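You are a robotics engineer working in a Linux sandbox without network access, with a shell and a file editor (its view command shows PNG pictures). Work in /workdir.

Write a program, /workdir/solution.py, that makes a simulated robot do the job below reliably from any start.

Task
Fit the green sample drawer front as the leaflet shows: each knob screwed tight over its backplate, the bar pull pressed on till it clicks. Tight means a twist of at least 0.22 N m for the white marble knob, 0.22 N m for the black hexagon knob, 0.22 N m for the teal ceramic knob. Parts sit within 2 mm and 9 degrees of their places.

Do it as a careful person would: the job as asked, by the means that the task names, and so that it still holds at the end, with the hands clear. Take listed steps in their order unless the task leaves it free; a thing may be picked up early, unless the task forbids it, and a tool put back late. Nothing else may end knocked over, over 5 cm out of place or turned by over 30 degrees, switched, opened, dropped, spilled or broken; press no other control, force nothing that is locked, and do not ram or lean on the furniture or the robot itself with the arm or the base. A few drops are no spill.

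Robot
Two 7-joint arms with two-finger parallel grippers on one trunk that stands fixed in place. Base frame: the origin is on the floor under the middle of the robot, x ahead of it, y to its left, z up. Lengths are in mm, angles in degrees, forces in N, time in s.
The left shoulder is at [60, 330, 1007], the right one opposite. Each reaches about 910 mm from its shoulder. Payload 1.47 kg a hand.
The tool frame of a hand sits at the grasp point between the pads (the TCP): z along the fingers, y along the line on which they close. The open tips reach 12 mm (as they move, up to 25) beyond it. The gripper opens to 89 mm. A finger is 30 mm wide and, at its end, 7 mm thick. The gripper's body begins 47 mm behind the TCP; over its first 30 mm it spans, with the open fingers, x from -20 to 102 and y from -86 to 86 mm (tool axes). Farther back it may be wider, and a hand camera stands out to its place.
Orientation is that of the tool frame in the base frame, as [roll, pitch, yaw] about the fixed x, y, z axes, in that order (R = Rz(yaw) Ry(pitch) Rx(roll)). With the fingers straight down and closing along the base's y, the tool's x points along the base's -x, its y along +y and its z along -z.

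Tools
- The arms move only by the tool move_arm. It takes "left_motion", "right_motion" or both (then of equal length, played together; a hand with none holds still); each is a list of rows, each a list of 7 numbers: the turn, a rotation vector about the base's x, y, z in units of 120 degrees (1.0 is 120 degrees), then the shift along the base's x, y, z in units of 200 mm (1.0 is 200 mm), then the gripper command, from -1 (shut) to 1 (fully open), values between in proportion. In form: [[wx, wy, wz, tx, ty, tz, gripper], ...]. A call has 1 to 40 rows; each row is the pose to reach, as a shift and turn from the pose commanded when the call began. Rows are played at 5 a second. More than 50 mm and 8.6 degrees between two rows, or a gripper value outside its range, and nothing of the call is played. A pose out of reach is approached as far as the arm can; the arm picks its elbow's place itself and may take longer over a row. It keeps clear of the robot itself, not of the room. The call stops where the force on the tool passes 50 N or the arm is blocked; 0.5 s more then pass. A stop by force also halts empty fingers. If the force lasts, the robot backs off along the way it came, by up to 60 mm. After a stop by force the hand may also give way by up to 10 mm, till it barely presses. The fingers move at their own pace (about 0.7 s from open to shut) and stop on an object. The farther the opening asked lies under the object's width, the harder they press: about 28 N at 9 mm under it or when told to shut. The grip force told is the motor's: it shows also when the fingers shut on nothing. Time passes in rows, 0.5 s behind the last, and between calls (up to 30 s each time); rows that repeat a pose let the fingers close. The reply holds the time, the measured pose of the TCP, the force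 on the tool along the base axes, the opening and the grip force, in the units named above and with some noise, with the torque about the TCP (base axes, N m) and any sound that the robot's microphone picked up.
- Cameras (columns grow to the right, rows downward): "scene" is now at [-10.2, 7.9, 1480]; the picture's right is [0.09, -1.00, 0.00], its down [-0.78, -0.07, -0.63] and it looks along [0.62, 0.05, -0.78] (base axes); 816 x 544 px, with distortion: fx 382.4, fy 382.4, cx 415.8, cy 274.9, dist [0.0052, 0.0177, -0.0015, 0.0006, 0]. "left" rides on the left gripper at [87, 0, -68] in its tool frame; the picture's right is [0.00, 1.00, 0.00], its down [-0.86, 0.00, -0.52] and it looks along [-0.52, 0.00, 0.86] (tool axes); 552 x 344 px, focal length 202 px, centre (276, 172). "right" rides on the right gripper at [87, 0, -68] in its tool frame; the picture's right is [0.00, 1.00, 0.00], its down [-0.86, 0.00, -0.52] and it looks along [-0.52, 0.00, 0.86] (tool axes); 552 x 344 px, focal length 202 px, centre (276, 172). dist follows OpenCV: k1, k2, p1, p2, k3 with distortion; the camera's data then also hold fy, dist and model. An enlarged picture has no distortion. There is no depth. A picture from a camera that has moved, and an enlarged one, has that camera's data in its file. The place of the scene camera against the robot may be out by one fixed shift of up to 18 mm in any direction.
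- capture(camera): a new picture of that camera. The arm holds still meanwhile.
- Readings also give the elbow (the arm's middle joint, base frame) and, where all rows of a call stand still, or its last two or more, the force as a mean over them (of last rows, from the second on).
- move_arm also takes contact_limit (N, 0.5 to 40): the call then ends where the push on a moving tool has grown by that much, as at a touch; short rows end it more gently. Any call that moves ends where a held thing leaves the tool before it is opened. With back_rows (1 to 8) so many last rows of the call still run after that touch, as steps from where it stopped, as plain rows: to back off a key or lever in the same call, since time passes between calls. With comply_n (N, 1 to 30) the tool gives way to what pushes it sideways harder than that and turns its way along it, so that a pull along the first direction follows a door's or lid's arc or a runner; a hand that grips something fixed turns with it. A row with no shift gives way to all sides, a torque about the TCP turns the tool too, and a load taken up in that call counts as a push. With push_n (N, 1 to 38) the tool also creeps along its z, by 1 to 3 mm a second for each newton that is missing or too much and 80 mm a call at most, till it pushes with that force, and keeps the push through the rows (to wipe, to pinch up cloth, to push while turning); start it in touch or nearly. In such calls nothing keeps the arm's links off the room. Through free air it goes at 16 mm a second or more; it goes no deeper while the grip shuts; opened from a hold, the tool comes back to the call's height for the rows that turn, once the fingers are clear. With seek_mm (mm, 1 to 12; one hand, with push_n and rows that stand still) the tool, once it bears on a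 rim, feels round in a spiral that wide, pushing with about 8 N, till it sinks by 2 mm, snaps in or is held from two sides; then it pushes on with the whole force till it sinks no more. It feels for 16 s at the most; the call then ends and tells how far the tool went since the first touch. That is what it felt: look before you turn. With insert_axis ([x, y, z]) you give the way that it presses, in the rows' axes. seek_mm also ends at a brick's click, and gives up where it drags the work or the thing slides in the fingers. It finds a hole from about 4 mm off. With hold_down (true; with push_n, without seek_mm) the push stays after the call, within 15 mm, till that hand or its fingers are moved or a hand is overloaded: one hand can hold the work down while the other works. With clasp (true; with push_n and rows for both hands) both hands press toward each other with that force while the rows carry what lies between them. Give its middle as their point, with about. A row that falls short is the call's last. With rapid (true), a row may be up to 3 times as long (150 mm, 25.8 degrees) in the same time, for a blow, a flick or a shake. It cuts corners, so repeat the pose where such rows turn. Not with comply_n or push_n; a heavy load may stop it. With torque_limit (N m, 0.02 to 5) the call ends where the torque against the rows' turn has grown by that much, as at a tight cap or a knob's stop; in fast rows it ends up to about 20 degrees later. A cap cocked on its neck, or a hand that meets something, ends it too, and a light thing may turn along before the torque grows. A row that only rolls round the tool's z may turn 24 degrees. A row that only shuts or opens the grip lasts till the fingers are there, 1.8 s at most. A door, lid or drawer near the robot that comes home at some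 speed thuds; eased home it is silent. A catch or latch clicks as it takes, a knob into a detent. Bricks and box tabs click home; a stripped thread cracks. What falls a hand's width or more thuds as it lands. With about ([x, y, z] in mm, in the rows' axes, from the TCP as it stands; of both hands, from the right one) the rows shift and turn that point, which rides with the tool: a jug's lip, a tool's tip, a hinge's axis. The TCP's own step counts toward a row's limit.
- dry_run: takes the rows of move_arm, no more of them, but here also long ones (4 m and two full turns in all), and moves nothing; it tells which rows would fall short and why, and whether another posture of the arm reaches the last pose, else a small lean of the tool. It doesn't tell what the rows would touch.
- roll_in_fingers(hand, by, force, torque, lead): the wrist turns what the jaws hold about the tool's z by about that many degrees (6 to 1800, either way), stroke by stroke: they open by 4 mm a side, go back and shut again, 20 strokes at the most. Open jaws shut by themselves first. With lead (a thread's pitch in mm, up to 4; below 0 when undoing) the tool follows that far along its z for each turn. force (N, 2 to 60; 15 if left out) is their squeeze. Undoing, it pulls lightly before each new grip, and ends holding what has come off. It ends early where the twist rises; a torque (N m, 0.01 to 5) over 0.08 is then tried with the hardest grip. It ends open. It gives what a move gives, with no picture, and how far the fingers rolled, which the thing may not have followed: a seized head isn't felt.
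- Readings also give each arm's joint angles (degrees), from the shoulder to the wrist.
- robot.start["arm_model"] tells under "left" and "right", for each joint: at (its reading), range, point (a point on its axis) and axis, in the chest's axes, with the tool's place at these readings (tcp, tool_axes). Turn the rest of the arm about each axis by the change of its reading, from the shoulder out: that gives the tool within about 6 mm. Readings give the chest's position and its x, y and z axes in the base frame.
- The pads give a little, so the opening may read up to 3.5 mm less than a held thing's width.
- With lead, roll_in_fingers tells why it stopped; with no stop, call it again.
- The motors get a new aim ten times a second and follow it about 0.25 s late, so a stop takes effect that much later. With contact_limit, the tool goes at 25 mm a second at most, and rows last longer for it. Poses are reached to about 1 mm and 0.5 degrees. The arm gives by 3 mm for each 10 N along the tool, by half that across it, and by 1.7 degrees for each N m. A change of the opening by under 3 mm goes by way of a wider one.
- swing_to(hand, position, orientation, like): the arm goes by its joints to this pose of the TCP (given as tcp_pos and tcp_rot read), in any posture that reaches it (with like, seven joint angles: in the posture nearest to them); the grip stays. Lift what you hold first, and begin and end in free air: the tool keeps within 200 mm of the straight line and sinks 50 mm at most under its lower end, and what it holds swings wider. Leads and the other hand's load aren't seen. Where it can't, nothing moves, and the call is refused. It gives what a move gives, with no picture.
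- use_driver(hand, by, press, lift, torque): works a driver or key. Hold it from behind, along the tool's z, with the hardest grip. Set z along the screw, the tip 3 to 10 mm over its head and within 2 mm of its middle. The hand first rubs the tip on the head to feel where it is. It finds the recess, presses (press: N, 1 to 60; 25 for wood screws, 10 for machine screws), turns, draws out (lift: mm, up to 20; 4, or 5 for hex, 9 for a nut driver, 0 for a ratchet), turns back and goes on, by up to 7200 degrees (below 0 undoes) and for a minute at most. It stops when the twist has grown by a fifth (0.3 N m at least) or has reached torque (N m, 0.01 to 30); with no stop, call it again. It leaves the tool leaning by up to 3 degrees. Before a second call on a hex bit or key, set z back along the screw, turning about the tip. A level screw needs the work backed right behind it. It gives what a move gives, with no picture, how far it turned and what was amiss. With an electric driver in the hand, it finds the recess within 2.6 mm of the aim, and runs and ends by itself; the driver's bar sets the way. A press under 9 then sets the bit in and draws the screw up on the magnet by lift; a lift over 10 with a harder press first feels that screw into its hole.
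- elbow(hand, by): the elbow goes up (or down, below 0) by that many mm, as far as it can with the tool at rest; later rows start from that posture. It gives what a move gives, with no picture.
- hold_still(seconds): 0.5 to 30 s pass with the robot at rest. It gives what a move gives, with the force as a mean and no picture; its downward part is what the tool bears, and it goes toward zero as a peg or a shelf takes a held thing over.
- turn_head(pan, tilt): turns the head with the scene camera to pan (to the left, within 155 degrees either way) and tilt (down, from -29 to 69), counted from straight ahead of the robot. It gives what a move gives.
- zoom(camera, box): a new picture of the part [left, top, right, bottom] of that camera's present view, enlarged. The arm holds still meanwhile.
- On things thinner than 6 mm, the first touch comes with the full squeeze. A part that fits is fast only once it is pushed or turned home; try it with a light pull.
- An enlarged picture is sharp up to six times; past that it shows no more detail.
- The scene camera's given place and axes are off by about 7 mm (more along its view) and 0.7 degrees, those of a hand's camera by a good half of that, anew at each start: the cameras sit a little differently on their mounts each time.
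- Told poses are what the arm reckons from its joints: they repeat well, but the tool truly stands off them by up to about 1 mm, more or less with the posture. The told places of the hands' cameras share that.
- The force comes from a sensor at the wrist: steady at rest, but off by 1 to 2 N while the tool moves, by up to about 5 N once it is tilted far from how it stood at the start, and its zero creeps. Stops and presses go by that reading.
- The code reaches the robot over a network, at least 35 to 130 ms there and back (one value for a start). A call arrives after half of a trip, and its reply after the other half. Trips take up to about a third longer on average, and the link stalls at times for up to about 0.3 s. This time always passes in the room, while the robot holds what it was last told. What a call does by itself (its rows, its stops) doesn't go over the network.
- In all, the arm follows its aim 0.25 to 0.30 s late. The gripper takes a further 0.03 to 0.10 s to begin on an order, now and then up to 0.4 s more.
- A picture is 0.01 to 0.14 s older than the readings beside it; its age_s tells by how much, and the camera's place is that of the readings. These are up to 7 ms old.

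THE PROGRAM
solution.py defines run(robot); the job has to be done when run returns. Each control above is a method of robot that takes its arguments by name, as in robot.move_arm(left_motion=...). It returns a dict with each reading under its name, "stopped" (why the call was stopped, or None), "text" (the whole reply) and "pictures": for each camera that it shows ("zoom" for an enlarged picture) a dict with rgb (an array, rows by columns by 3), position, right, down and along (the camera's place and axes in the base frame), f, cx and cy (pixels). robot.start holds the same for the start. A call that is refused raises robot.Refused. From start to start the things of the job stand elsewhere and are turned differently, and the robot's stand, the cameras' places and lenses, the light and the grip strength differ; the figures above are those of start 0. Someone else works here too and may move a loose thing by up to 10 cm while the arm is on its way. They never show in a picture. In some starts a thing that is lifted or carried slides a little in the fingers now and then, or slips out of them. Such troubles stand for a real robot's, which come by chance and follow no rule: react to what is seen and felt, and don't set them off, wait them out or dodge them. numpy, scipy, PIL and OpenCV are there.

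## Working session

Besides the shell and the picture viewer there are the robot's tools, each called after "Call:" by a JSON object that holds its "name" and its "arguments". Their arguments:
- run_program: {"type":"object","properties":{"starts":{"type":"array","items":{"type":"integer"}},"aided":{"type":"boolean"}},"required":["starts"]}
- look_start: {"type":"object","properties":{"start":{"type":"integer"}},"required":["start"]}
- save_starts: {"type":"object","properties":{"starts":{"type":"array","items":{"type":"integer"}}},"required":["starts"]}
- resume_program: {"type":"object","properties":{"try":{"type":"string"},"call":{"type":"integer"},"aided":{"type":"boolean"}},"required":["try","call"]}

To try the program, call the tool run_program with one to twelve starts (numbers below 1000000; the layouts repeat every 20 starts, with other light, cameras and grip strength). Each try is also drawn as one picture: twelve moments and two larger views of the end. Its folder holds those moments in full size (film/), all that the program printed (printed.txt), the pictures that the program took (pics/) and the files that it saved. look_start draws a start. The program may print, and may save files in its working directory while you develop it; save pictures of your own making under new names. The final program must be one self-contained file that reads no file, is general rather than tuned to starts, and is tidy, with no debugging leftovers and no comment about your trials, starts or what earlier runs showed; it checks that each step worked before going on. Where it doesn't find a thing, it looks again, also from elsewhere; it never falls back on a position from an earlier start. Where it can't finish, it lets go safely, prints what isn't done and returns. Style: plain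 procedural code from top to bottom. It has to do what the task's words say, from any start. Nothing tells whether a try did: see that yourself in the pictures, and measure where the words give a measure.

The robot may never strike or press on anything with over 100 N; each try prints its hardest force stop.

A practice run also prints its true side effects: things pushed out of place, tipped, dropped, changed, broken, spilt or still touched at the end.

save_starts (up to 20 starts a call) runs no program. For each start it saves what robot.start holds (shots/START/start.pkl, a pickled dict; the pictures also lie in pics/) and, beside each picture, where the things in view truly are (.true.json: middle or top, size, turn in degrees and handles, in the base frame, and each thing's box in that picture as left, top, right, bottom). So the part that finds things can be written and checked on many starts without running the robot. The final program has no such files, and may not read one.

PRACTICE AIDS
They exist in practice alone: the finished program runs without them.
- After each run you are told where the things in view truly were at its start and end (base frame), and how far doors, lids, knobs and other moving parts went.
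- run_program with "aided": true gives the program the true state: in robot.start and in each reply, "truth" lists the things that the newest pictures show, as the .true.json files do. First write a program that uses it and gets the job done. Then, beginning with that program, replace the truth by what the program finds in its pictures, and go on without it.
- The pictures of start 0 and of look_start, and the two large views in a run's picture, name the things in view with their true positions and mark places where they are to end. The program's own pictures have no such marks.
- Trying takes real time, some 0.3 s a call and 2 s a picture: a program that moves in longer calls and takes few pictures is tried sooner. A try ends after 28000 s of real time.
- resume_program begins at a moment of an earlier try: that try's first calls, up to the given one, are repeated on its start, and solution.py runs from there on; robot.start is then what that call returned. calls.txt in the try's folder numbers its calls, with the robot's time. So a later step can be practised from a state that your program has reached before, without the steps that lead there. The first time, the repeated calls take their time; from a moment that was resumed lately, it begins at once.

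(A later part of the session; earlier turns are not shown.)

```bash
cd /workdir; cat src/b_vision.py
```

```text
# ---------------------------------------------------------------- pictures

# Share of red, share of blue, their spread, the range of brightness, where the table's is 1, and
# how far a paler highlight counts.
MATERIALS = {
    'brass': (0.445, 0.185, 0.045, 0.15, 1.6, 0.7),
    'copper': (0.525, 0.18, 0.05, 0.12, 1.5, 0.7),
    'nickel': (0.34, 0.325, 0.04, 0.2, 1.6, 0),
    'white': (0.345, 0.323, 0.035, 0.36, 1.7, 0),
    'black': (0.355, 0.305, 0.05, 0.0, 0.36, 0),
    'teal': (0.22, 0.37, 0.09, 0.05, 1.2, 0),
    'wood': (0.42, 0.235, 0.055, 0.4, 1.3, 0),
}
FAINT, CLEAR = 0.28, 0.5                # scores of a match that is worth a closer look, and of a sure one


def table_colour(picture):
    """The colour that the grey table has in a wide picture of this camera."""
    rows, columns = picture['rgb'].shape[:2]
    pixels = picture['rgb'][rows // 5:-rows // 5:2, columns // 8:-columns // 8:2].reshape(-1, 3).astype(float)
    light = pixels.mean(1)
    grey = (np.ptp(pixels, axis=1) < 0.3 * light) & (light > np.percentile(light, 40))
    return np.median(pixels[grey] if grey.any() else pixels, axis=0)


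def make_view(picture, white, mount=np.eye(4)):
    """A colour-balanced picture with its camera's pose; mount corrects the told pose."""
    pose = shift(*picture['position'])
    axes = np.array([picture['right'], picture['down'], picture['along']], float).T
    pose[:3, :3] = Rotation.from_matrix(axes).as_matrix()
    return dict(pose=pose @ mount, f=picture['f'], centre=np.array([picture['cx'], picture['cy']]) - 0.5,
                image=(picture['rgb'] / white).astype(np.float32),
                covered=np.zeros(picture['rgb'].shape[:2], np.uint8))


def project(view, points):
    local = (np.asarray(points, float) - view['pose'][:3, 3]) @ view['pose'][:3, :3]
    return view['f'] * local[..., :2] / np.maximum(local[..., 2:], 1) + view['centre']


def on_level(view, pixels, z):
    """Where the rays of these pixels meet the height z."""
    flat = (np.asarray(pixels, float) - view['centre']) / view['f']
    rays = np.concatenate([flat, np.ones_like(flat[..., :1])], -1) @ view['pose'][:3, :3].T
    eye = view['pose'][:3, 3]
    return eye + rays * (z - eye[2]) / np.minimum(rays[..., 2:], -1e-3)


def in_picture(view, pixels, margin=3):
    return ((pixels > margin) & (pixels < np.array(view['image'].shape[1::-1]) - 1 - margin)).all(-1)


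def cover(view, corners):
    """A copy of the view in which no part is sought where this convex solid shows."""
    hull = cv2.convexHull(project(view, corners).clip(-5000, 5000).astype(np.int32))
    return dict(view, covered=cv2.fillConvexPoly(view['covered'].copy(), hull, 1))


def sample(image, pixels):
    """The values of an image at a two-dimensional array of pixel positions."""
    pixels = pixels.astype(np.float32)
    return cv2.remap(image, pixels[..., 0], pixels[..., 1], cv2.INTER_LINEAR, borderMode=cv2.BORDER_REPLICATE)


def blur(image, sigma):
    return cv2.GaussianBlur(image, (0, 0), sigma)


def likeness(image, material):
    """How much each pixel looks like the material, from 0 to 1."""
    red, blue, spread, dark, bright, gloss = MATERIALS[material]
    light = image.mean(-1)
    reds, blues = ((image[..., channel] + 0.01) / (3 * light + 0.03) for channel in (0, 2))
    hue = 0
    for weight, wash in [(1, 0)] + [(gloss, np.clip(light - 0.55, 0, 0.8))] * (gloss > 0):
        gap = np.hypot(reds - red - wash * (1 / 3 - red), blues - blue - wash * (1 / 3 - blue))
        hue = np.maximum(hue, weight * np.exp(-0.5 * (gap / spread) ** 4))
    return hue * np.clip(1 + (light - dark) / 0.1, 0, 1) * np.clip(1 + (bright - light) / 0.15, 0, 1)


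def edge_tensor(image, sigma):
    """The products xx, xy and yy of the colour gradients. Hue counts for more than shade."""
    light = image.mean(2, keepdims=True)
    features = blur(np.dstack([np.log(light + 0.15), 2.5 * (image - light) / (light + 0.25)]), sigma)
    dx, dy = (cv2.Sobel(features, cv2.CV_32F, *order, scale=1 / 8) for order in ((1, 0), (0, 1)))
    return np.dstack([(dx * dx).sum(2), (dx * dy).sum(2), (dy * dy).sum(2)])


def across(view, points, tangents):
    """The pixels of points on edges, and the unit normals of the edges in the picture."""
    pixels = project(view, points)
    normals = (project(view, points + 0.1 * tangents) - pixels)[:, ::-1] * (1, -1)
    return pixels, normals / (np.linalg.norm(normals, axis=1, keepdims=True) + 1e-9)


def along_loop(loop, step):
    """Evenly spaced points on a closed line, with their directions."""
    sides = np.roll(loop, -1, 0) - loop
    lengths = np.linalg.norm(sides, axis=1) + 1e-9
    ends = np.cumsum(lengths)
    places = np.arange(step / 2, ends[-1], step)
    k = np.searchsorted(ends, places)
    directions = sides[k] / lengths[k, None]
    return loop[k] + directions * (places - ends[k] + lengths[k])[:, None], directions


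# ---------------------------------------------------------------- the drawer front and the cameras

def patches(mask):
    """The convex outlines of the patches in a mask, largest first."""
    mask = cv2.morphologyEx(mask.astype(np.uint8), cv2.MORPH_CLOSE, np.ones((7, 7), np.uint8))
    contours = cv2.findContours(mask, cv2.RETR_EXTERNAL, cv2.CHAIN_APPROX_SIMPLE)[0]
    return [cv2.convexHull(c)[:, 0] for c in sorted(contours, key=cv2.contourArea, reverse=True)[:12]]


def green_patches(view):
    image = blur(view['image'], 1.2)
    return patches((image[..., 1] > 1.13 * image[..., 0]) & (image.mean(2) < 0.45))


def rectangle(view, patch, z):
    """The rectangle round a patch at the height z: its pose, with y along it, and its half sizes."""
    centre, sizes, yaw = cv2.minAreaRect(on_level(view, patch, z)[:, :2].astype(np.float32))
    return shift(*centre, z) @ turn(z=wrap(yaw + 90 * (sizes[0] > sizes[1]), 180)), np.sort(sizes) / 2


def guess_front(view):
    """A rough pose of the drawer front from its green patch, whose size tells the distance."""
    eye = view['pose'][:3, 3]
    for patch in green_patches(view)[:3]:
        pose, (short, long) = rectangle(view, patch, eye[2] - 1000)
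        if 1.5 * short < long < 2.4 * short and 125 < long < 450:
            return shift(*(pose[:3, 3] - eye) * (FRONT[1] / long - 1)) @ pose
    return None


def find_rack(views, front):
    """The pose of the wooden rack's foot, or None."""
    table = front[2, 3] - FRONT_HEIGHT
    for view in views:
        view = cover(view, apply(front, np.vstack(FRONT_TOPS) * (1.05, 1.03, 1)))
        for patch in patches((likeness(blur(view['image'], 1.2), 'wood') > 0.5) & (view['covered'] == 0))[:4]:
            pose, sizes = rectangle(view, patch, table + 4)
            if abs(sizes - RACK).max() < 8:
                return shift(z=-4) @ pose
    return None


def find_leaflet(views, front):
    """The pose of the leaflet's foot, from the two dark pictures at its lower edge, or None."""
    table = front[2, 3] - FRONT_HEIGHT
    for view in views:
        moments = [cv2.moments(patch) for patch in green_patches(view)]
        spots = [(m['m10'] / m['m00'], m['m01'] / m['m00']) for m in moments if 2500 < m['m00'] < 20000]
        for pair in itertools.permutations(spots, 2):
            right, left = (on_level(view, spot, table + z) for spot, z in zip(pair, LEAFLET_PICTURES[:, 2]))
            printed = LEAFLET_PICTURES[1] - LEAFLET_PICTURES[0]
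            yaw = np.degrees(np.arctan2(*(left - right)[1::-1]) - np.arctan2(*printed[1::-1]))
            if abs(np.linalg.norm(left - right) - np.linalg.norm(printed)) < 12 and abs(wrap(yaw)) < 70:
                return shift(*(left + right) / 2) @ turn(z=yaw) @ shift(*-LEAFLET_PICTURES.mean(0))
    return None


def gold_ridges(view):
    image = view['image']
    gold = image[..., 0] - 0.5 * image[..., 2]
    return np.maximum(blur(gold, 0.9) - blur(gold, 2.5), 0) * (blur(image[..., 1] - image[..., 0], 4) > 0.02)


def border_points():
    corners = np.array([(1, 1, 0), (-1, 1, 0), (-1, -1, 0), (1, -1, 0)]) * np.append(BORDER, 0)
    return along_loop(corners, 5.0)


def snap_front(views, front):
    """The shift of the drawer front, up to 40 mm, that lays its border best on these views."""
    shifts = block(*[np.arange(-40, 41, 4.0)] * 3)
    points, scores = apply(front, border_points()[0][::2]) + shifts[:, None], 0
    for view in views:
        pixels = project(view, points)
        ridges = blur(np.minimum(gold_ridges(view), 0.06), 2)
        scores += (sample(ridges, pixels) * in_picture(view, pixels)).sum(1)
    return shift(*shifts[scores.argmax()]) @ front


def fit_border(views, front, front_play, mount_play, reaches=(14, 8, 4, 2, 2)):
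    """Fits the front's pose and the camera's mount to the gold border in these views.

    The plays tell how far each may be off: x, y, z and yaw; three shifts and three turns.
    Returns both, or None if the border isn't there."""
    points, tangents = border_points()
    plays = np.array([*front_play, *mount_play], float)
    ridges = [gold_ridges(view) for view in views]

    def unpack(values):
        mount = shift(*values[4:7]) @ turn(*values[7:])
        return (shift(*values[:3]) @ front @ turn(z=values[3]), mount,
                [dict(view, pose=view['pose'] @ mount) for view in views])

    def misses(scaled):
        pose, _, corrected = unpack(scaled * plays)
        gaps = np.concatenate([((project(view, apply(pose, points[good])) - found) * normals).sum(1)
                               for view, (good, found, normals) in zip(corrected, matches)])
        return np.r_[gaps / (1 + (gaps / 0.5) ** 2) ** 0.25, 0.5 * scaled]

    scaled = np.zeros(10)
    for reach in reaches:
        pose, _, corrected = unpack(scaled * plays)
        steps = np.linspace(-reach, reach, 20 * reach + 1)
        matches = []
        for view, ridge in zip(corrected, ridges):
            pixels, normals = across(view, apply(pose, points), tangents @ pose[:3, :3].T)
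            values = sample(ridge, pixels[:, None] + steps[:, None] * normals[:, None])
            best = ndimage.gaussian_filter1d(values, 5).argmax(1)
            good = (values.max(1) > 0.025) & (abs(steps[best]) < reach) & in_picture(view, pixels, 5)
            matches.append((good, (pixels + steps[best, None] * normals)[good], normals[good]))
        fit = least_squares(misses, scaled, max_nfev=30)
        scaled = fit.x
    if (abs(fit.fun) < 0.55).sum() < 50 * len(views):
        return None
    return unpack(scaled * plays)[:2]


# ---------------------------------------------------------------- finding parts

def outline(part, pose, eye, step):
    """Points on the edges of a part that show from the eye, and their directions."""
    eye = apply(inverse(pose), eye)
    basis = np.linalg.svd(eye[None])[2]
    loops = []
    for k, (_, corners) in enumerate(part['solids']):
        rays = (corners - eye) @ basis.T
        hull = cv2.convexHull((rays[:, 1:] / rays[:, :1]).astype(np.float32), returnPoints=False)
        points, directions = along_loop(corners[hull[:, 0]], step)
        shown = np.ones(len(points), bool)
        for faces in part['faces'][:k] + part['faces'][k + 1:]:
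            slopes = (eye - points) @ faces[:, :3].T + 1e-9
            meets = (0.15 - points @ faces[:, :3].T - faces[:, 3]) / slopes
            shown &= np.where(slopes < 0, meets, 0).max(1).clip(0) > np.where(slopes > 0, meets, 1).min(1)
        loops.append((points[shown], directions[shown]))
    loops += [along_loop(line, step) for line in (part['lines'] if eye[2] > 0 else part['lines'][:1])]
    points, directions = (np.vstack(column) for column in zip(*loops))
    return apply(pose, points), directions @ pose[:3, :3].T


def paint(part, pose, eye, to_pixels, shape):
    """A mask for each material of a part as it shows from the eye."""
    canvas = np.zeros(shape, np.uint8)
    materials = sorted({material for material, _ in part['solids']})
    solids = [(material, apply(pose, corners)) for material, corners in part['solids']]
    for material, corners in sorted(solids, key=lambda solid: -np.linalg.norm(solid[1].mean(0) - eye)):
        hull = cv2.convexHull(to_pixels(corners).round().astype(np.int32))
        cv2.fillConvexPoly(canvas, hull, materials.index(material) + 1)
    return {material: canvas == k + 1 for k, material in enumerate(materials)}


def middle(part, pose):
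    return apply(pose, (0, 0, part['height'] / 2))


def resting(part, attitude, x, y, level):
    """The pose of a part in this attitude whose middle is over (x, y) and which lies on the level."""
    centre = middle(part, attitude)
    return shift(x - centre[0], y - centre[1], level - apply(attitude, part['corners'])[:, 2].min()) @ attitude


def attitudes(part, tilts, leans=(0,)):
    """The ways in which a part can lie at these tilts and leans, in steps fine enough for a search."""
    found = []
    for tilt, lean in itertools.product(tilts, leans):
        step = (6 if part['radius'] > 30 else 15) * (2 if lean else 1)
        yaws = range(0, 360 if tilt % 180 else part['period'] or 1, step)
        found += [turn(z=side) @ turn(y=lean) @ turn(z=yaw - side) @ turn(y=tilt)
                  for yaw in yaws for side in range(0, 360 if lean else 1, 45)]
    return found


def match_tile(view, part, ways, x, y, level, half):
    """For each attitude, the best place of a part within a square on one level, with its score."""
    cell = 1.25
    eye = view['pose'][:3, 3]
    z = level + min(part['height'] / 2, 14)
    body = int((part['radius'] + part['height'] * 0.6 + 4) / cell)
    span = int(half / cell) + 1
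    grid = np.arange(-body - span, body + span + 1) * cell
    pixels = project(view, np.dstack([*np.meshgrid(x + grid, y + grid), np.full((len(grid),) * 2, z)]))
    inside = in_picture(view, pixels) & (sample(view['covered'], pixels) == 0)
    if not inside[body:-body, body:-body].any():
        return []
    image = sample(blur(view['image'], max(0.3, 0.4 * cell * view['f'] / np.linalg.norm(eye - (x, y, z)))), pixels)
    xx, xy, yy = blur(edge_tensor(image, 0.5), 0.7).transpose(2, 0, 1)
    edges = np.dstack([xx - yy, 2 * xy]) * (inside / (xx + yy + 0.035 ** 2))[..., None]
    materials = sorted({material for material, _ in part['solids']})
    layers = np.dstack([edges] + [likeness(image, m) * inside for m in materials]).astype(np.float32)
    evidence = blur(layers[..., 2:].max(2), 3) * blur(np.hypot(layers[..., 0], layers[..., 1]), 6)
    if evidence[body:-body, body:-body].max() < 0.04:
        return []

    def to_cells(points):
        return ((eye + (points - eye) * (z - eye[2]) / (points[:, 2:] - eye[2]))[:, :2] - (x, y)) / cell + body

    found = []
    for attitude in ways:
        pose = resting(part, attitude, x, y, level)
        points, directions = outline(part, pose, eye, 1.5)
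        cells = to_cells(points)
        angles = 2 * np.arctan2(*(to_cells(points + directions) - cells).T[::-1])
        columns, rows = cells.round().astype(int).clip(0, 2 * body).T
        template = np.zeros((2 * body + 1, 2 * body + 1, layers.shape[2]), np.float32)
        np.add.at(template[..., :2], (rows, columns), -np.c_[np.cos(angles), np.sin(angles)] / len(points))
        masks = np.dstack(list(paint(part, pose, eye, to_cells, template.shape[:2]).values()))
        template[..., 2:] = masks / masks.sum()
        _, score, _, (column, row) = cv2.minMaxLoc(cv2.matchTemplate(layers, template, cv2.TM_CCORR))
        found.append((score, shift((column - span) * cell, (row - span) * cell) @ pose))
    return found


def refine(view, part, pose, play, axes=np.eye(3)):
    """Fits a part's outline to the edges in a picture. Returns a score from 0 to 1 and the pose.

    play tells how far the given pose may be off: three shifts and three turns in the given axes."""
    if 'edges' not in view:
        view['edges'] = edge_tensor(view['image'], 1.0)
    eye, start, centre = view['pose'][:3, 3], pose, middle(part, pose)
    scale = view['f'] / max((centre - eye) @ view['pose'][:3, 2], 20)
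    values = np.zeros(6)
    for reach in (4.0, 3.0, 2.2, 1.5, 1.0, 0.8, 0.8, 0.8):
        points, directions = outline(part, pose, eye, 1.0)
        pixels, normals = across(view, points, directions)
        steps = np.linspace(-1, 1, 41) * max(reach * scale, 1.5)
        xx, xy, yy = sample(view['edges'], pixels[:, None] + steps[:, None] * normals[:, None]).transpose(2, 0, 1)
        nx, ny = normals.T[:, :, None]
        strength = np.sqrt(np.maximum(2 * (xx * nx * nx + 2 * xy * nx * ny + yy * ny * ny) - 1.3 * (xx + yy), 0))
        peaks = (strength[:, 1:-1] >= strength[:, :-2]) & (strength[:, 1:-1] > strength[:, 2:])
        clarity = strength[:, 1:-1] / (strength[:, 1:-1] + 0.025) * peaks
        best = (clarity * np.exp(-(steps[1:-1] / steps[-1]) ** 2)).argmax(1)
        shown = in_picture(view, pixels)
        weights = clarity[np.arange(len(best)), best] * shown
        pulls = np.stack([((project(view, points + e) - pixels) * normals).sum(1) for e in np.eye(3)], 1)
        jacobian = np.c_[pulls @ axes, np.radians(np.cross(points - middle(part, pose), pulls) @ axes)] * play
        gaps = steps[best + 1] + jacobian @ values
        for _ in range(4):
            near = 1 / (1 + ((gaps - jacobian @ values) / (0.35 * steps[-1])) ** 2)
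            weighted = jacobian.T * weights ** 2 * near / (0.35 * steps[-1]) ** 2 / 4
            values = np.linalg.solve(weighted @ jacobian + np.eye(6), weighted @ gaps)
        offset = values * play
        pose = shift(*(centre + axes @ offset[:3])) @ turn(*axes @ offset[3:]) @ shift(*-centre) @ start
    close = np.exp(-((gaps - jacobian @ values) / max(0.8 * scale, 1.3)) ** 2)
    score = (np.clip((weights - 0.15) / 0.4, 0, 1) * close).mean()
    masks = paint(part, pose, eye, lambda corners: project(view, corners), view['image'].shape[:2])
    area = sum(mask.sum() for mask in masks.values()) + 1
    for material, mask in masks.items():
        if mask.any():
            score *= min(1, 0.02 + 1.25 * likeness(view['image'][mask], material).mean()) ** np.sqrt(mask.sum() / area)
    return score, pose


def trust(pose):
    """In doubt, a part is taken to be upright."""
    return 1 if tilt_of(pose) < 45 else 0.87


def best_of(matches):
    return max(matches, key=lambda match: match[0], default=(0.0, None))


def search(view, part, ways, spots):
    """The best match of a part in one of these attitudes and squares (x, y, level, half size):
    its score and pose."""
    found = sorted((match for spot in spots for match in match_tile(view, part, ways, *spot)),
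                   key=lambda match: -match[0])
    tried = []
    for score, pose in found:
        if len(tried) < 8 and score > 0.75 and all(not alike(part, pose, other, 4, 20) for _, other in tried):
            flat = abs(pose[2, 2]) > 0.99
            tried.append(refine(view, part, pose, (5, 5, 0.5, 3, 3, 10) if flat else (5, 5, 2, 12, 12, 12)))
    return best_of((score * trust(pose), pose) for score, pose in tried)


def offsets(part, pose, other):
    """How far a part's two poses lie apart: the shift of its foot, the tilt and the turn."""
    between = inverse(other) @ pose
    return between[:3, 3], tilt_of(between), wrap(yaw_of(between), part['period']) if part['period'] else 0.0


def alike(part, pose, other, distance, angle):
    gap, tilt, yaw = offsets(part, pose, other)
    return np.linalg.norm(gap) < distance and tilt < angle and abs(yaw) < angle
```

```bash
cd /workdir; cat dev/trace.py dev/mk.sh dev/ed.py dev/x2.py; ls dev; ls runs | tail -30
```

```text
# ======== development tracing (not part of the final program)
import time as _time, pickle as _pickle, os as _os
np.set_printoptions(precision=1, suppress=True, linewidth=200)
_T = {}
_OFF = {'round brass backplate': 90, 'stepped nickel backplate': 90, 'copper octagon backplate': 90, 'black hexagon knob': 30, 'bar pull': 90}
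_D = open('detail.txt', 'w')
def _say(s, quiet=False):
    if not quiet: print(s, flush=True)
    _D.write(s + '\n'); _D.flush()
def _true(name, pose):
    t = _T.get('brass bar pull' if name == 'bar pull' else name)
    if t is None or pose is None: return ''
    p = PARTS[name]
    return 'err %s tilt %.1f/%s yaw %.1f' % (middle(p, pose) - [*t['centre'][:2], sum(t['foot_top_z']) / 2], tilt_of(pose), t['tilt'], wrap(yaw_of(pose) - t['yaw'] - _OFF.get(name, 0), p['period']) if p['period'] else 0)
def _wrap(fn, show):
    f = globals()[fn]
    def g(*a, **k):
        t0 = _time.process_time(); r = f(*a, **k)
        s = show(r, *a, **k)
        if s is not None: _say('[%4.0f %4.1f] %s %s' % (_J['job']['readings']['time'], _time.process_time() - t0, fn, s))
        return r
    globals()[fn] = g
_J = {}
_call = call
def call(job, control, **a):
    _J['job'] = job
    r = _call(job, control, **a)
    if r.get('truth') and control in ('zoom', 'capture'):
        for t in r['truth']: _T[t['name']] = t
    h = a.get('hand') or ('left' if 'left_motion' in a else 'right' if 'right_motion' in a else None)
    if h: _say('      . %.1f %s %s %s pos %s rot %s F %s open %s %s %s' % (r['time'], control[:4], h[0], {k: len(v) if 'motion' in k else v for k, v in a.items() if k != 'hand'}, r[h + '_tcp_pos'], r[h + '_tcp_rot'], r[h + '_force'], r[h + '_opening'], (r['stopped'] or '')[:70], (r.get('heard') or '') + (' SHORT ' + str(r[h + '_joint angles']) if 'short' in r['text'] else '')), True)
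    if control == 'roll_in_fingers': _say('   roll %s %s %s %s' % (r.get('fingers rolled'), r['stopped'], r[h + '_tcp_pos'], r.get('heard')))
    elif r.get('heard') or (r['stopped'] and 'contact_limit' not in a) or 'push_n' in a: _say('   ! %s %s %s %s' % (control, (r['stopped'] or '')[:70], r.get('heard'), {k: v for k, v in a.items() if 'motion' not in k}))
    return r
_SC = []
_refine = refine
def refine(*a, **k):
    r = _refine(*a, **k); _SC.append(round(float(r[0]), 2)); return r
def _sc():
    s = max(_SC, default=0); _SC.clear(); return s
def _pl(p):
    if p is None: return 'NONE'
    return '%s seats=%s lean %d w %s cost %.1f place %s yaw %.0f tilt %.0f' % (p['hand'], p['seats'], p['lean'], p['width'], p['cost'], p['place'][:3, 3], yaw_of(p['place']), tilt_of(p['place']))
_wrap('calibrate_hand', lambda r, j, h: '%s %s yaw %.2f mount %s' % (h, j['front'][h][:3, 3], yaw_of(j['front'][h]), j['cameras'][h]['mount'][:3, 3]))
_wrap('survey', lambda r, j: str(_sc()) + ' lf %s rack %s ' % (None if j['leaflet'] is None else '%s %.0f' % (j['leaflet'][:2, 3].round(), yaw_of(j['leaflet'])), j['rack'] is not None) + ' | '.join('%s %s t%.0f' % (n[:3], p[:3, 3].round().astype(int), tilt_of(p)) for n, p in j['poses'].items() if n not in j['fitted']))
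_wrap('sweep', lambda r, j, n: '%s %s' % (n, j['poses'].get(n, np.zeros((4, 4)))[:3, 3]))
_wrap('look_at', lambda r, j, h, n: '%s %s %.2f %s %s' % (n[:6], r, _sc(), j['poses'][n][:3, 3], _true(n, j['poses'][n])))
_wrap('make_plan', lambda r, j, n: _pl(r))
_wrap('drag_clear', lambda r, j, n: '')
_wrap('take', lambda r, j, n, p: '%s open %s' % (r, j['readings'][p['hand'] + '_opening']))
def _held(j, h):
    n, H = j['held'][h]; return '%s %s' % (H[:3, 3], _true(n, hand_pose(j, h) @ H))
_wrap('look_in_hand', lambda r, j, h: '%s %.2f %s' % (r, _sc(), _held(j, h)))
_wrap('put_down', lambda r, j, n, p: '%s %s' % (r, j['poses'][n][:3, 3]))
_wrap('insert', lambda r, j, n, p: '%s foot %.1f open %s' % (r, foot_height(j, p['hand']), j['readings'][p['hand'] + '_opening']))
_wrap('in_seat', lambda r, j, h, n: '%s %s %.2f off %s tilt %.1f yaw %.1f; %s' % (n[:6], r, _sc(), *offsets(PARTS[n], j['poses'][n], seat_of(j, h, n)), _true(n, j['poses'][n])))
_wrap('press_home', lambda r, j, n, p: str(r))
_wrap('travel', lambda r, j, h, t: None if r else 'FAILED %s at %s for %s open %s' % (h, hand_pose(j, h)[:3, 3], t[:3, 3], j['readings'][h + '_opening']))
_wrap('can_follow', lambda r, j, h, s: None if r else _say('refused %s %s yaw %.0f tilt %.0f -> %s yaw %.0f tilt %.0f' % (h, s[1][:3, 3], yaw_of(s[1]), tilt_of(s[1]), s[-1][:3, 3], yaw_of(s[-1]), tilt_of(s[-1])), True))
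_advance = advance
def advance(job, name):
    slim = {k: v for k, v in job.items() if k not in ('robot', 'readings', 'cameras')}
    slim['cameras'] = {c: dict(v, image=np.zeros(v['image'].shape[:2] + (0,)), covered=None) for c, v in job['cameras'].items()}
    _pickle.dump(slim, open('job_%07.1f.pkl' % job['readings']['time'], 'wb'))
    return _advance(job, name)
def _restore(robot):
    """the job as it was saved at the moment from which a try is resumed"""
    import glob
    f = max(f for f in glob.glob('/workdir/runs/%s/job_*.pkl' % _RESUME) if float(f[-11:-4]) <= robot.start['time'] + 0.3)
    job = dict(_pickle.load(open(f, 'rb')), robot=robot, readings=dict(robot.start)); _J['job'] = job
    job['readings'].update(robot.start)
    return job
_run = run
def run(robot):
    _run(robot); print(' ' * 2500 + '\nEND', _J['job']['fitted'].__len__(), _J['job']['readings']['time'])
#!/bin/bash
# mk.sh [extra dev files]: assembles solution.py
cd /workdir; cat src/a_models.py src/b_vision.py src/c_robot.py src/d_job.py "$@" > solution.py; python3 -c "import ast;ast.parse(open('solution.py').read())"; wc -l solution.py
A,B,C,D=['/workdir/src/%s.py'%n for n in ('a_models','b_vision','c_robot','d_job')]
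def sub(f,a,b,n=1):
    s=open(f).read(); assert s.count(a)==n,(f,a,s.count(a)); open(f,'w').write(s.replace(a,b))
def func(f,name,new):
    """replace a top-level function (new may be empty or hold several)"""
    import re
    s=open(f).read(); m=re.search(r'^def %s\(.*?(?=^\S(?<!\))|\Z)'%name,s.replace('\ndef %s('%name,'\ndef %s('%name),re.S|re.M)
    i=s.index('\ndef %s('%name)+1
    m=re.search(r'\n\n\n(?=\S)',s[i:]); j=i+m.end() if m else len(s)
    new=new.strip('\n'); open(f,'w').write(s[:i]+(new+('\n\n\n' if m else '\n') if new else '')+s[j:])

_RESUME = '012_start4'
def run(robot):
    job = _restore(robot); h = 'left'; name = 'white marble knob'
    job['opening'][h] = 0
    c = apply(seat_of(job, h, name), (0, 0, 20))
    def show(tag):
        zoom_view(job, h, c, 45); t = _T[name]; _say('%s %s %s %s' % (tag, t['centre'], t['foot_top_z'], t['tilt']))
    show('held')
    job['opening'][h] = 46; stand(job, h, 3); show('open')
    call(job, 'hold_still', seconds=1); show('later')
    print(' ' * 2500)
cal1.py
common.py
dump.py
e1.py
e2.py
e3.py
e4.py
e5.py
ed.py
fitdims.py
kin.py
lib0.py
m1.py
mk.sh
mont.py
t1.py
t10.py
t11.py
t12.py
t13.py
t14.py
t2.py
t3.py
t4.py
t5.py
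t6.py
t7.py
t8.py
t9.py
trace.py
v0.py
x1.py
x2.py
007_start8
008_start1
009_start1
010_start1
011_start0
011_start3
012_start1
012_start11
012_start12
012_start14
012_start16
012_start17
012_start18
012_start2
012_start4
012_start5
012_start7
012_start9
013_start16
014_start4
015_start10
015_start11
015_start13
015_start15
015_start17
015_start19
015_start2
015_start4
015_start6
015_start8
```

```bash
cd /workdir; grep -h "in_seat" runs/015_*/printed.txt | cut -c13-130 | sort -k2,2 | awk '{print $2,$3,$4,$5,$6,$7,$8,$9,$10,$11,$12,$13,$14,$15}' | cut -c1-75 | column -c 230 | head -60; ls runs/015_start4 | head -60 | tr '\n' ' '; ls runs/015_start8 | tr '\n' ' '
```

```text
calls.txt detail.txt film film.png job_00113.5.pkl job_00178.0.pkl job_00226.3.pkl job_00251.7.pkl job_00304.7.pkl job_00354.4.pkl job_00402.3.pkl job_00441.7.pkl job_00482.6.pkl job_00512.9.pkl job_00557.6.pkl job_00601.1.pkl job_00645.6.pkl job_00689.0.pkl job_00735.2.pkl job_00779.8.pkl job_00824.5.pkl job_00874.4.pkl job_00902.9.pkl job_00929.8.pkl job_00974.7.pkl pics printed.txt solution.py calls.txt detail.txt film film.png job_00091.8.pkl job_00142.5.pkl job_00172.7.pkl job_00203.6.pkl job_00240.5.pkl job_00440.4.pkl job_00529.6.pkl job_00710.8.pkl job_00912.2.pkl job_00936.9.pkl job_00985.8.pkl job_01025.2.pkl job_01056.6.pkl job_01081.1.pkl job_01127.7.pkl job_01156.3.pkl job_01181.3.pkl job_01210.8.pkl pics printed.txt solution.py bash: column: command not found
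```

```bash
cd /workdir; grep -h "in_seat" runs/015_*/printed.txt runs/012_*/printed.txt | sed 's/.*in_seat //; s/;.*//' | tr -d '[]' | python3 -c "
import sys,collections,numpy as np
d=collections.defaultdict(list)
for l in sys.stdin:
    w=l.split(); i=w.index('off'); d[w[0],w[i-2]].append([float(w[i-1])]+[float(x) for x in w[i+1:i+4]]+[float(w[i+5]),float(w[i+7])])
np.set_printoptions(precision=2,suppress=True)
for k,v in sorted(d.items()):
    v=np.array(v); print(k,len(v),'min',v.min(0),'max',v.max(0))
"; cut -c1-170 runs/015_start4/printed.txt | sed -n 20,45p
```

```text
('bar', 'False') 1 min [ 0.94 -1.9   1.8   2.6   2.   -0.1 ] max [ 0.94 -1.9   1.8   2.6   2.   -0.1 ]
('bar', 'True') 14 min [ 0.88 -1.4  -1.1  -0.7   0.2  -0.5 ] max [0.97 1.1  1.1  2.3  2.   0.8 ]
('black', 'False') 9 min [  0.92  -2.    -1.3    4.9    0.1  -28.8 ] max [ 0.99 -0.7   0.2   5.8   0.6  12.4 ]
('black', 'True') 15 min [ 0.89 -1.2  -1.1  -0.4   0.   -3.7 ] max [0.99 0.5  0.7  0.2  0.6  5.6 ]
('copper', 'False') 15 min [ 0.56 -2.5  -1.6  -1.    0.   -1.  ] max [ 0.97 -1.7  -0.3  -0.1   0.3   0.3 ]
('copper', 'True') 35 min [ 0.53 -1.9  -1.3  -0.9   0.   -1.  ] max [ 0.98  0.7   0.9  -0.1   0.5   0.6 ]
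('round', 'False') 31 min [ 0.93 -2.6  -1.3  -1.    0.   -3.2 ] max [ 0.97 -1.9   1.4  -0.1   0.3   0.5 ]
('round', 'None') 7 min [ 0.45 -2.   -1.4  -0.5   0.1  -0.8 ] max [0.5 0.2 0.7 0.  0.3 2.2]
('round', 'True') 30 min [ 0.5 -2.  -1.4 -1.   0.  -2.5] max [0.97 0.9  1.2  0.9  0.3  2.2 ]
('steppe', 'False') 12 min [ 0.88 -2.7  -1.4  -1.7   0.3  -0.6 ] max [ 0.94 -1.9   0.9  -0.3   1.3   0.1 ]
('steppe', 'True') 34 min [ 0.51 -1.   -1.6  -1.1   0.1  -1.7 ] max [0.95 0.7  1.4  0.6  0.7  0.6 ]
('teal', 'True') 15 min [ 0.66 -1.6  -1.1   0.4   0.1   0.  ] max [0.81 0.7  0.9  1.4  0.5  0.  ]
('white', 'None') 3 min [ 0.01 -0.3  -0.7   5.8   0.    0.  ] max [ 0.02 -0.3  -0.7   5.8   0.    0.  ]
('white', 'True') 15 min [ 0.73 -1.1  -0.8  -0.2   0.1   0.  ] max [0.9 0.7 0.4 0.9 0.7 0. ]
   ! move_arm  None {'push_n': 5}
[ 199  0.0] look_in_hand None 0.98 [ -0.4   0.  -24.1] err [-0.9  0.7 -0.8] tilt 0.2/0 yaw 0.1
   ! move_arm  None {'push_n': 5}
   ! move_arm  None {'push_n': 8, 'seek_mm': 4}
[ 222  0.1] insert True foot -0.7 open 52.0
[ 226  0.2] in_seat round  True 0.97 off [-0.7  0.7 -0.7] tilt 0.2 yaw 0.2; err [ 0.   1.9 -0.8] tilt 0.2/0 yaw 0.3
Fitted: round brass backplate
[ 230  0.8] look_at steppe left 0.90 [662.8 496.5 754. ] err [-1.2  1.5 -1. ] tilt 0.3/0 yaw 0.5
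[ 230  0.1] make_plan left seats=True lean 0 w 40 cost 5.6 place [655.  101.3 790. ] yaw 0 tilt 0
[ 239  0.1] take True open 40.0
   ! move_arm stopped in row 15 (left hand): the held thing left the tool; the comma None {}
[ 244  0.0] travel FAILED left at [661.1 256.6 813. ] for [654.8 101.3 812.5] open 0.0
[ 244  0.0] insert False foot 23.5 open 0.0
[ 252 11.5] survey 0.86 lf [823. 123.] -5 rack True ste [661 316 748] t170 | cop [658 430 755] t3 | whi [ 718 -240  739] t1 | bla [ 589 -397  739] t1 | tea [ 574 -192  73
[ 270 15.3] look_at steppe left 0.64 [656.5 313.8 757.5] err [-0.6  1.9  2. ] tilt 178.7/169 yaw 0.5
[ 270  1.3] make_plan NONE
   ! move_arm  None {'push_n': 5}
[ 299  0.4] drag_clear 
[ 305 12.8] survey 0.85 lf [824. 123.] -5 rack True ste [608 323 751] t175 | cop [658 431 755] t1 | whi [ 718 -240  739] t1 | bla [ 589 -397  739] t1 | tea [ 574 -192  73
[ 325 13.3] look_at steppe left 0.85 [620.3 354.8 774.2] err [74.5 32.8 30.5] tilt 118.6/180 yaw -12.8
[ 325  0.0] make_plan NONE
[ 350  0.5] drag_clear 
[ 354 12.5] survey 0.85 lf [824. 123.] -5 rack True ste [547 323 744] t179 | cop [658 430 755] t3 | whi [ 719 -240  739] t2 | bla [ 589 -397  739] t0 | tea [ 574 -192  73
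[ 373 11.0] look_at steppe left 0.71 [546.3 324.3 744.1] err [-1.9  2.2 -0.9] tilt 175.5/180 yaw 0.7
[ 373  1.4] make_plan NONE
   ! move_arm  None {'push_n': 5}
```

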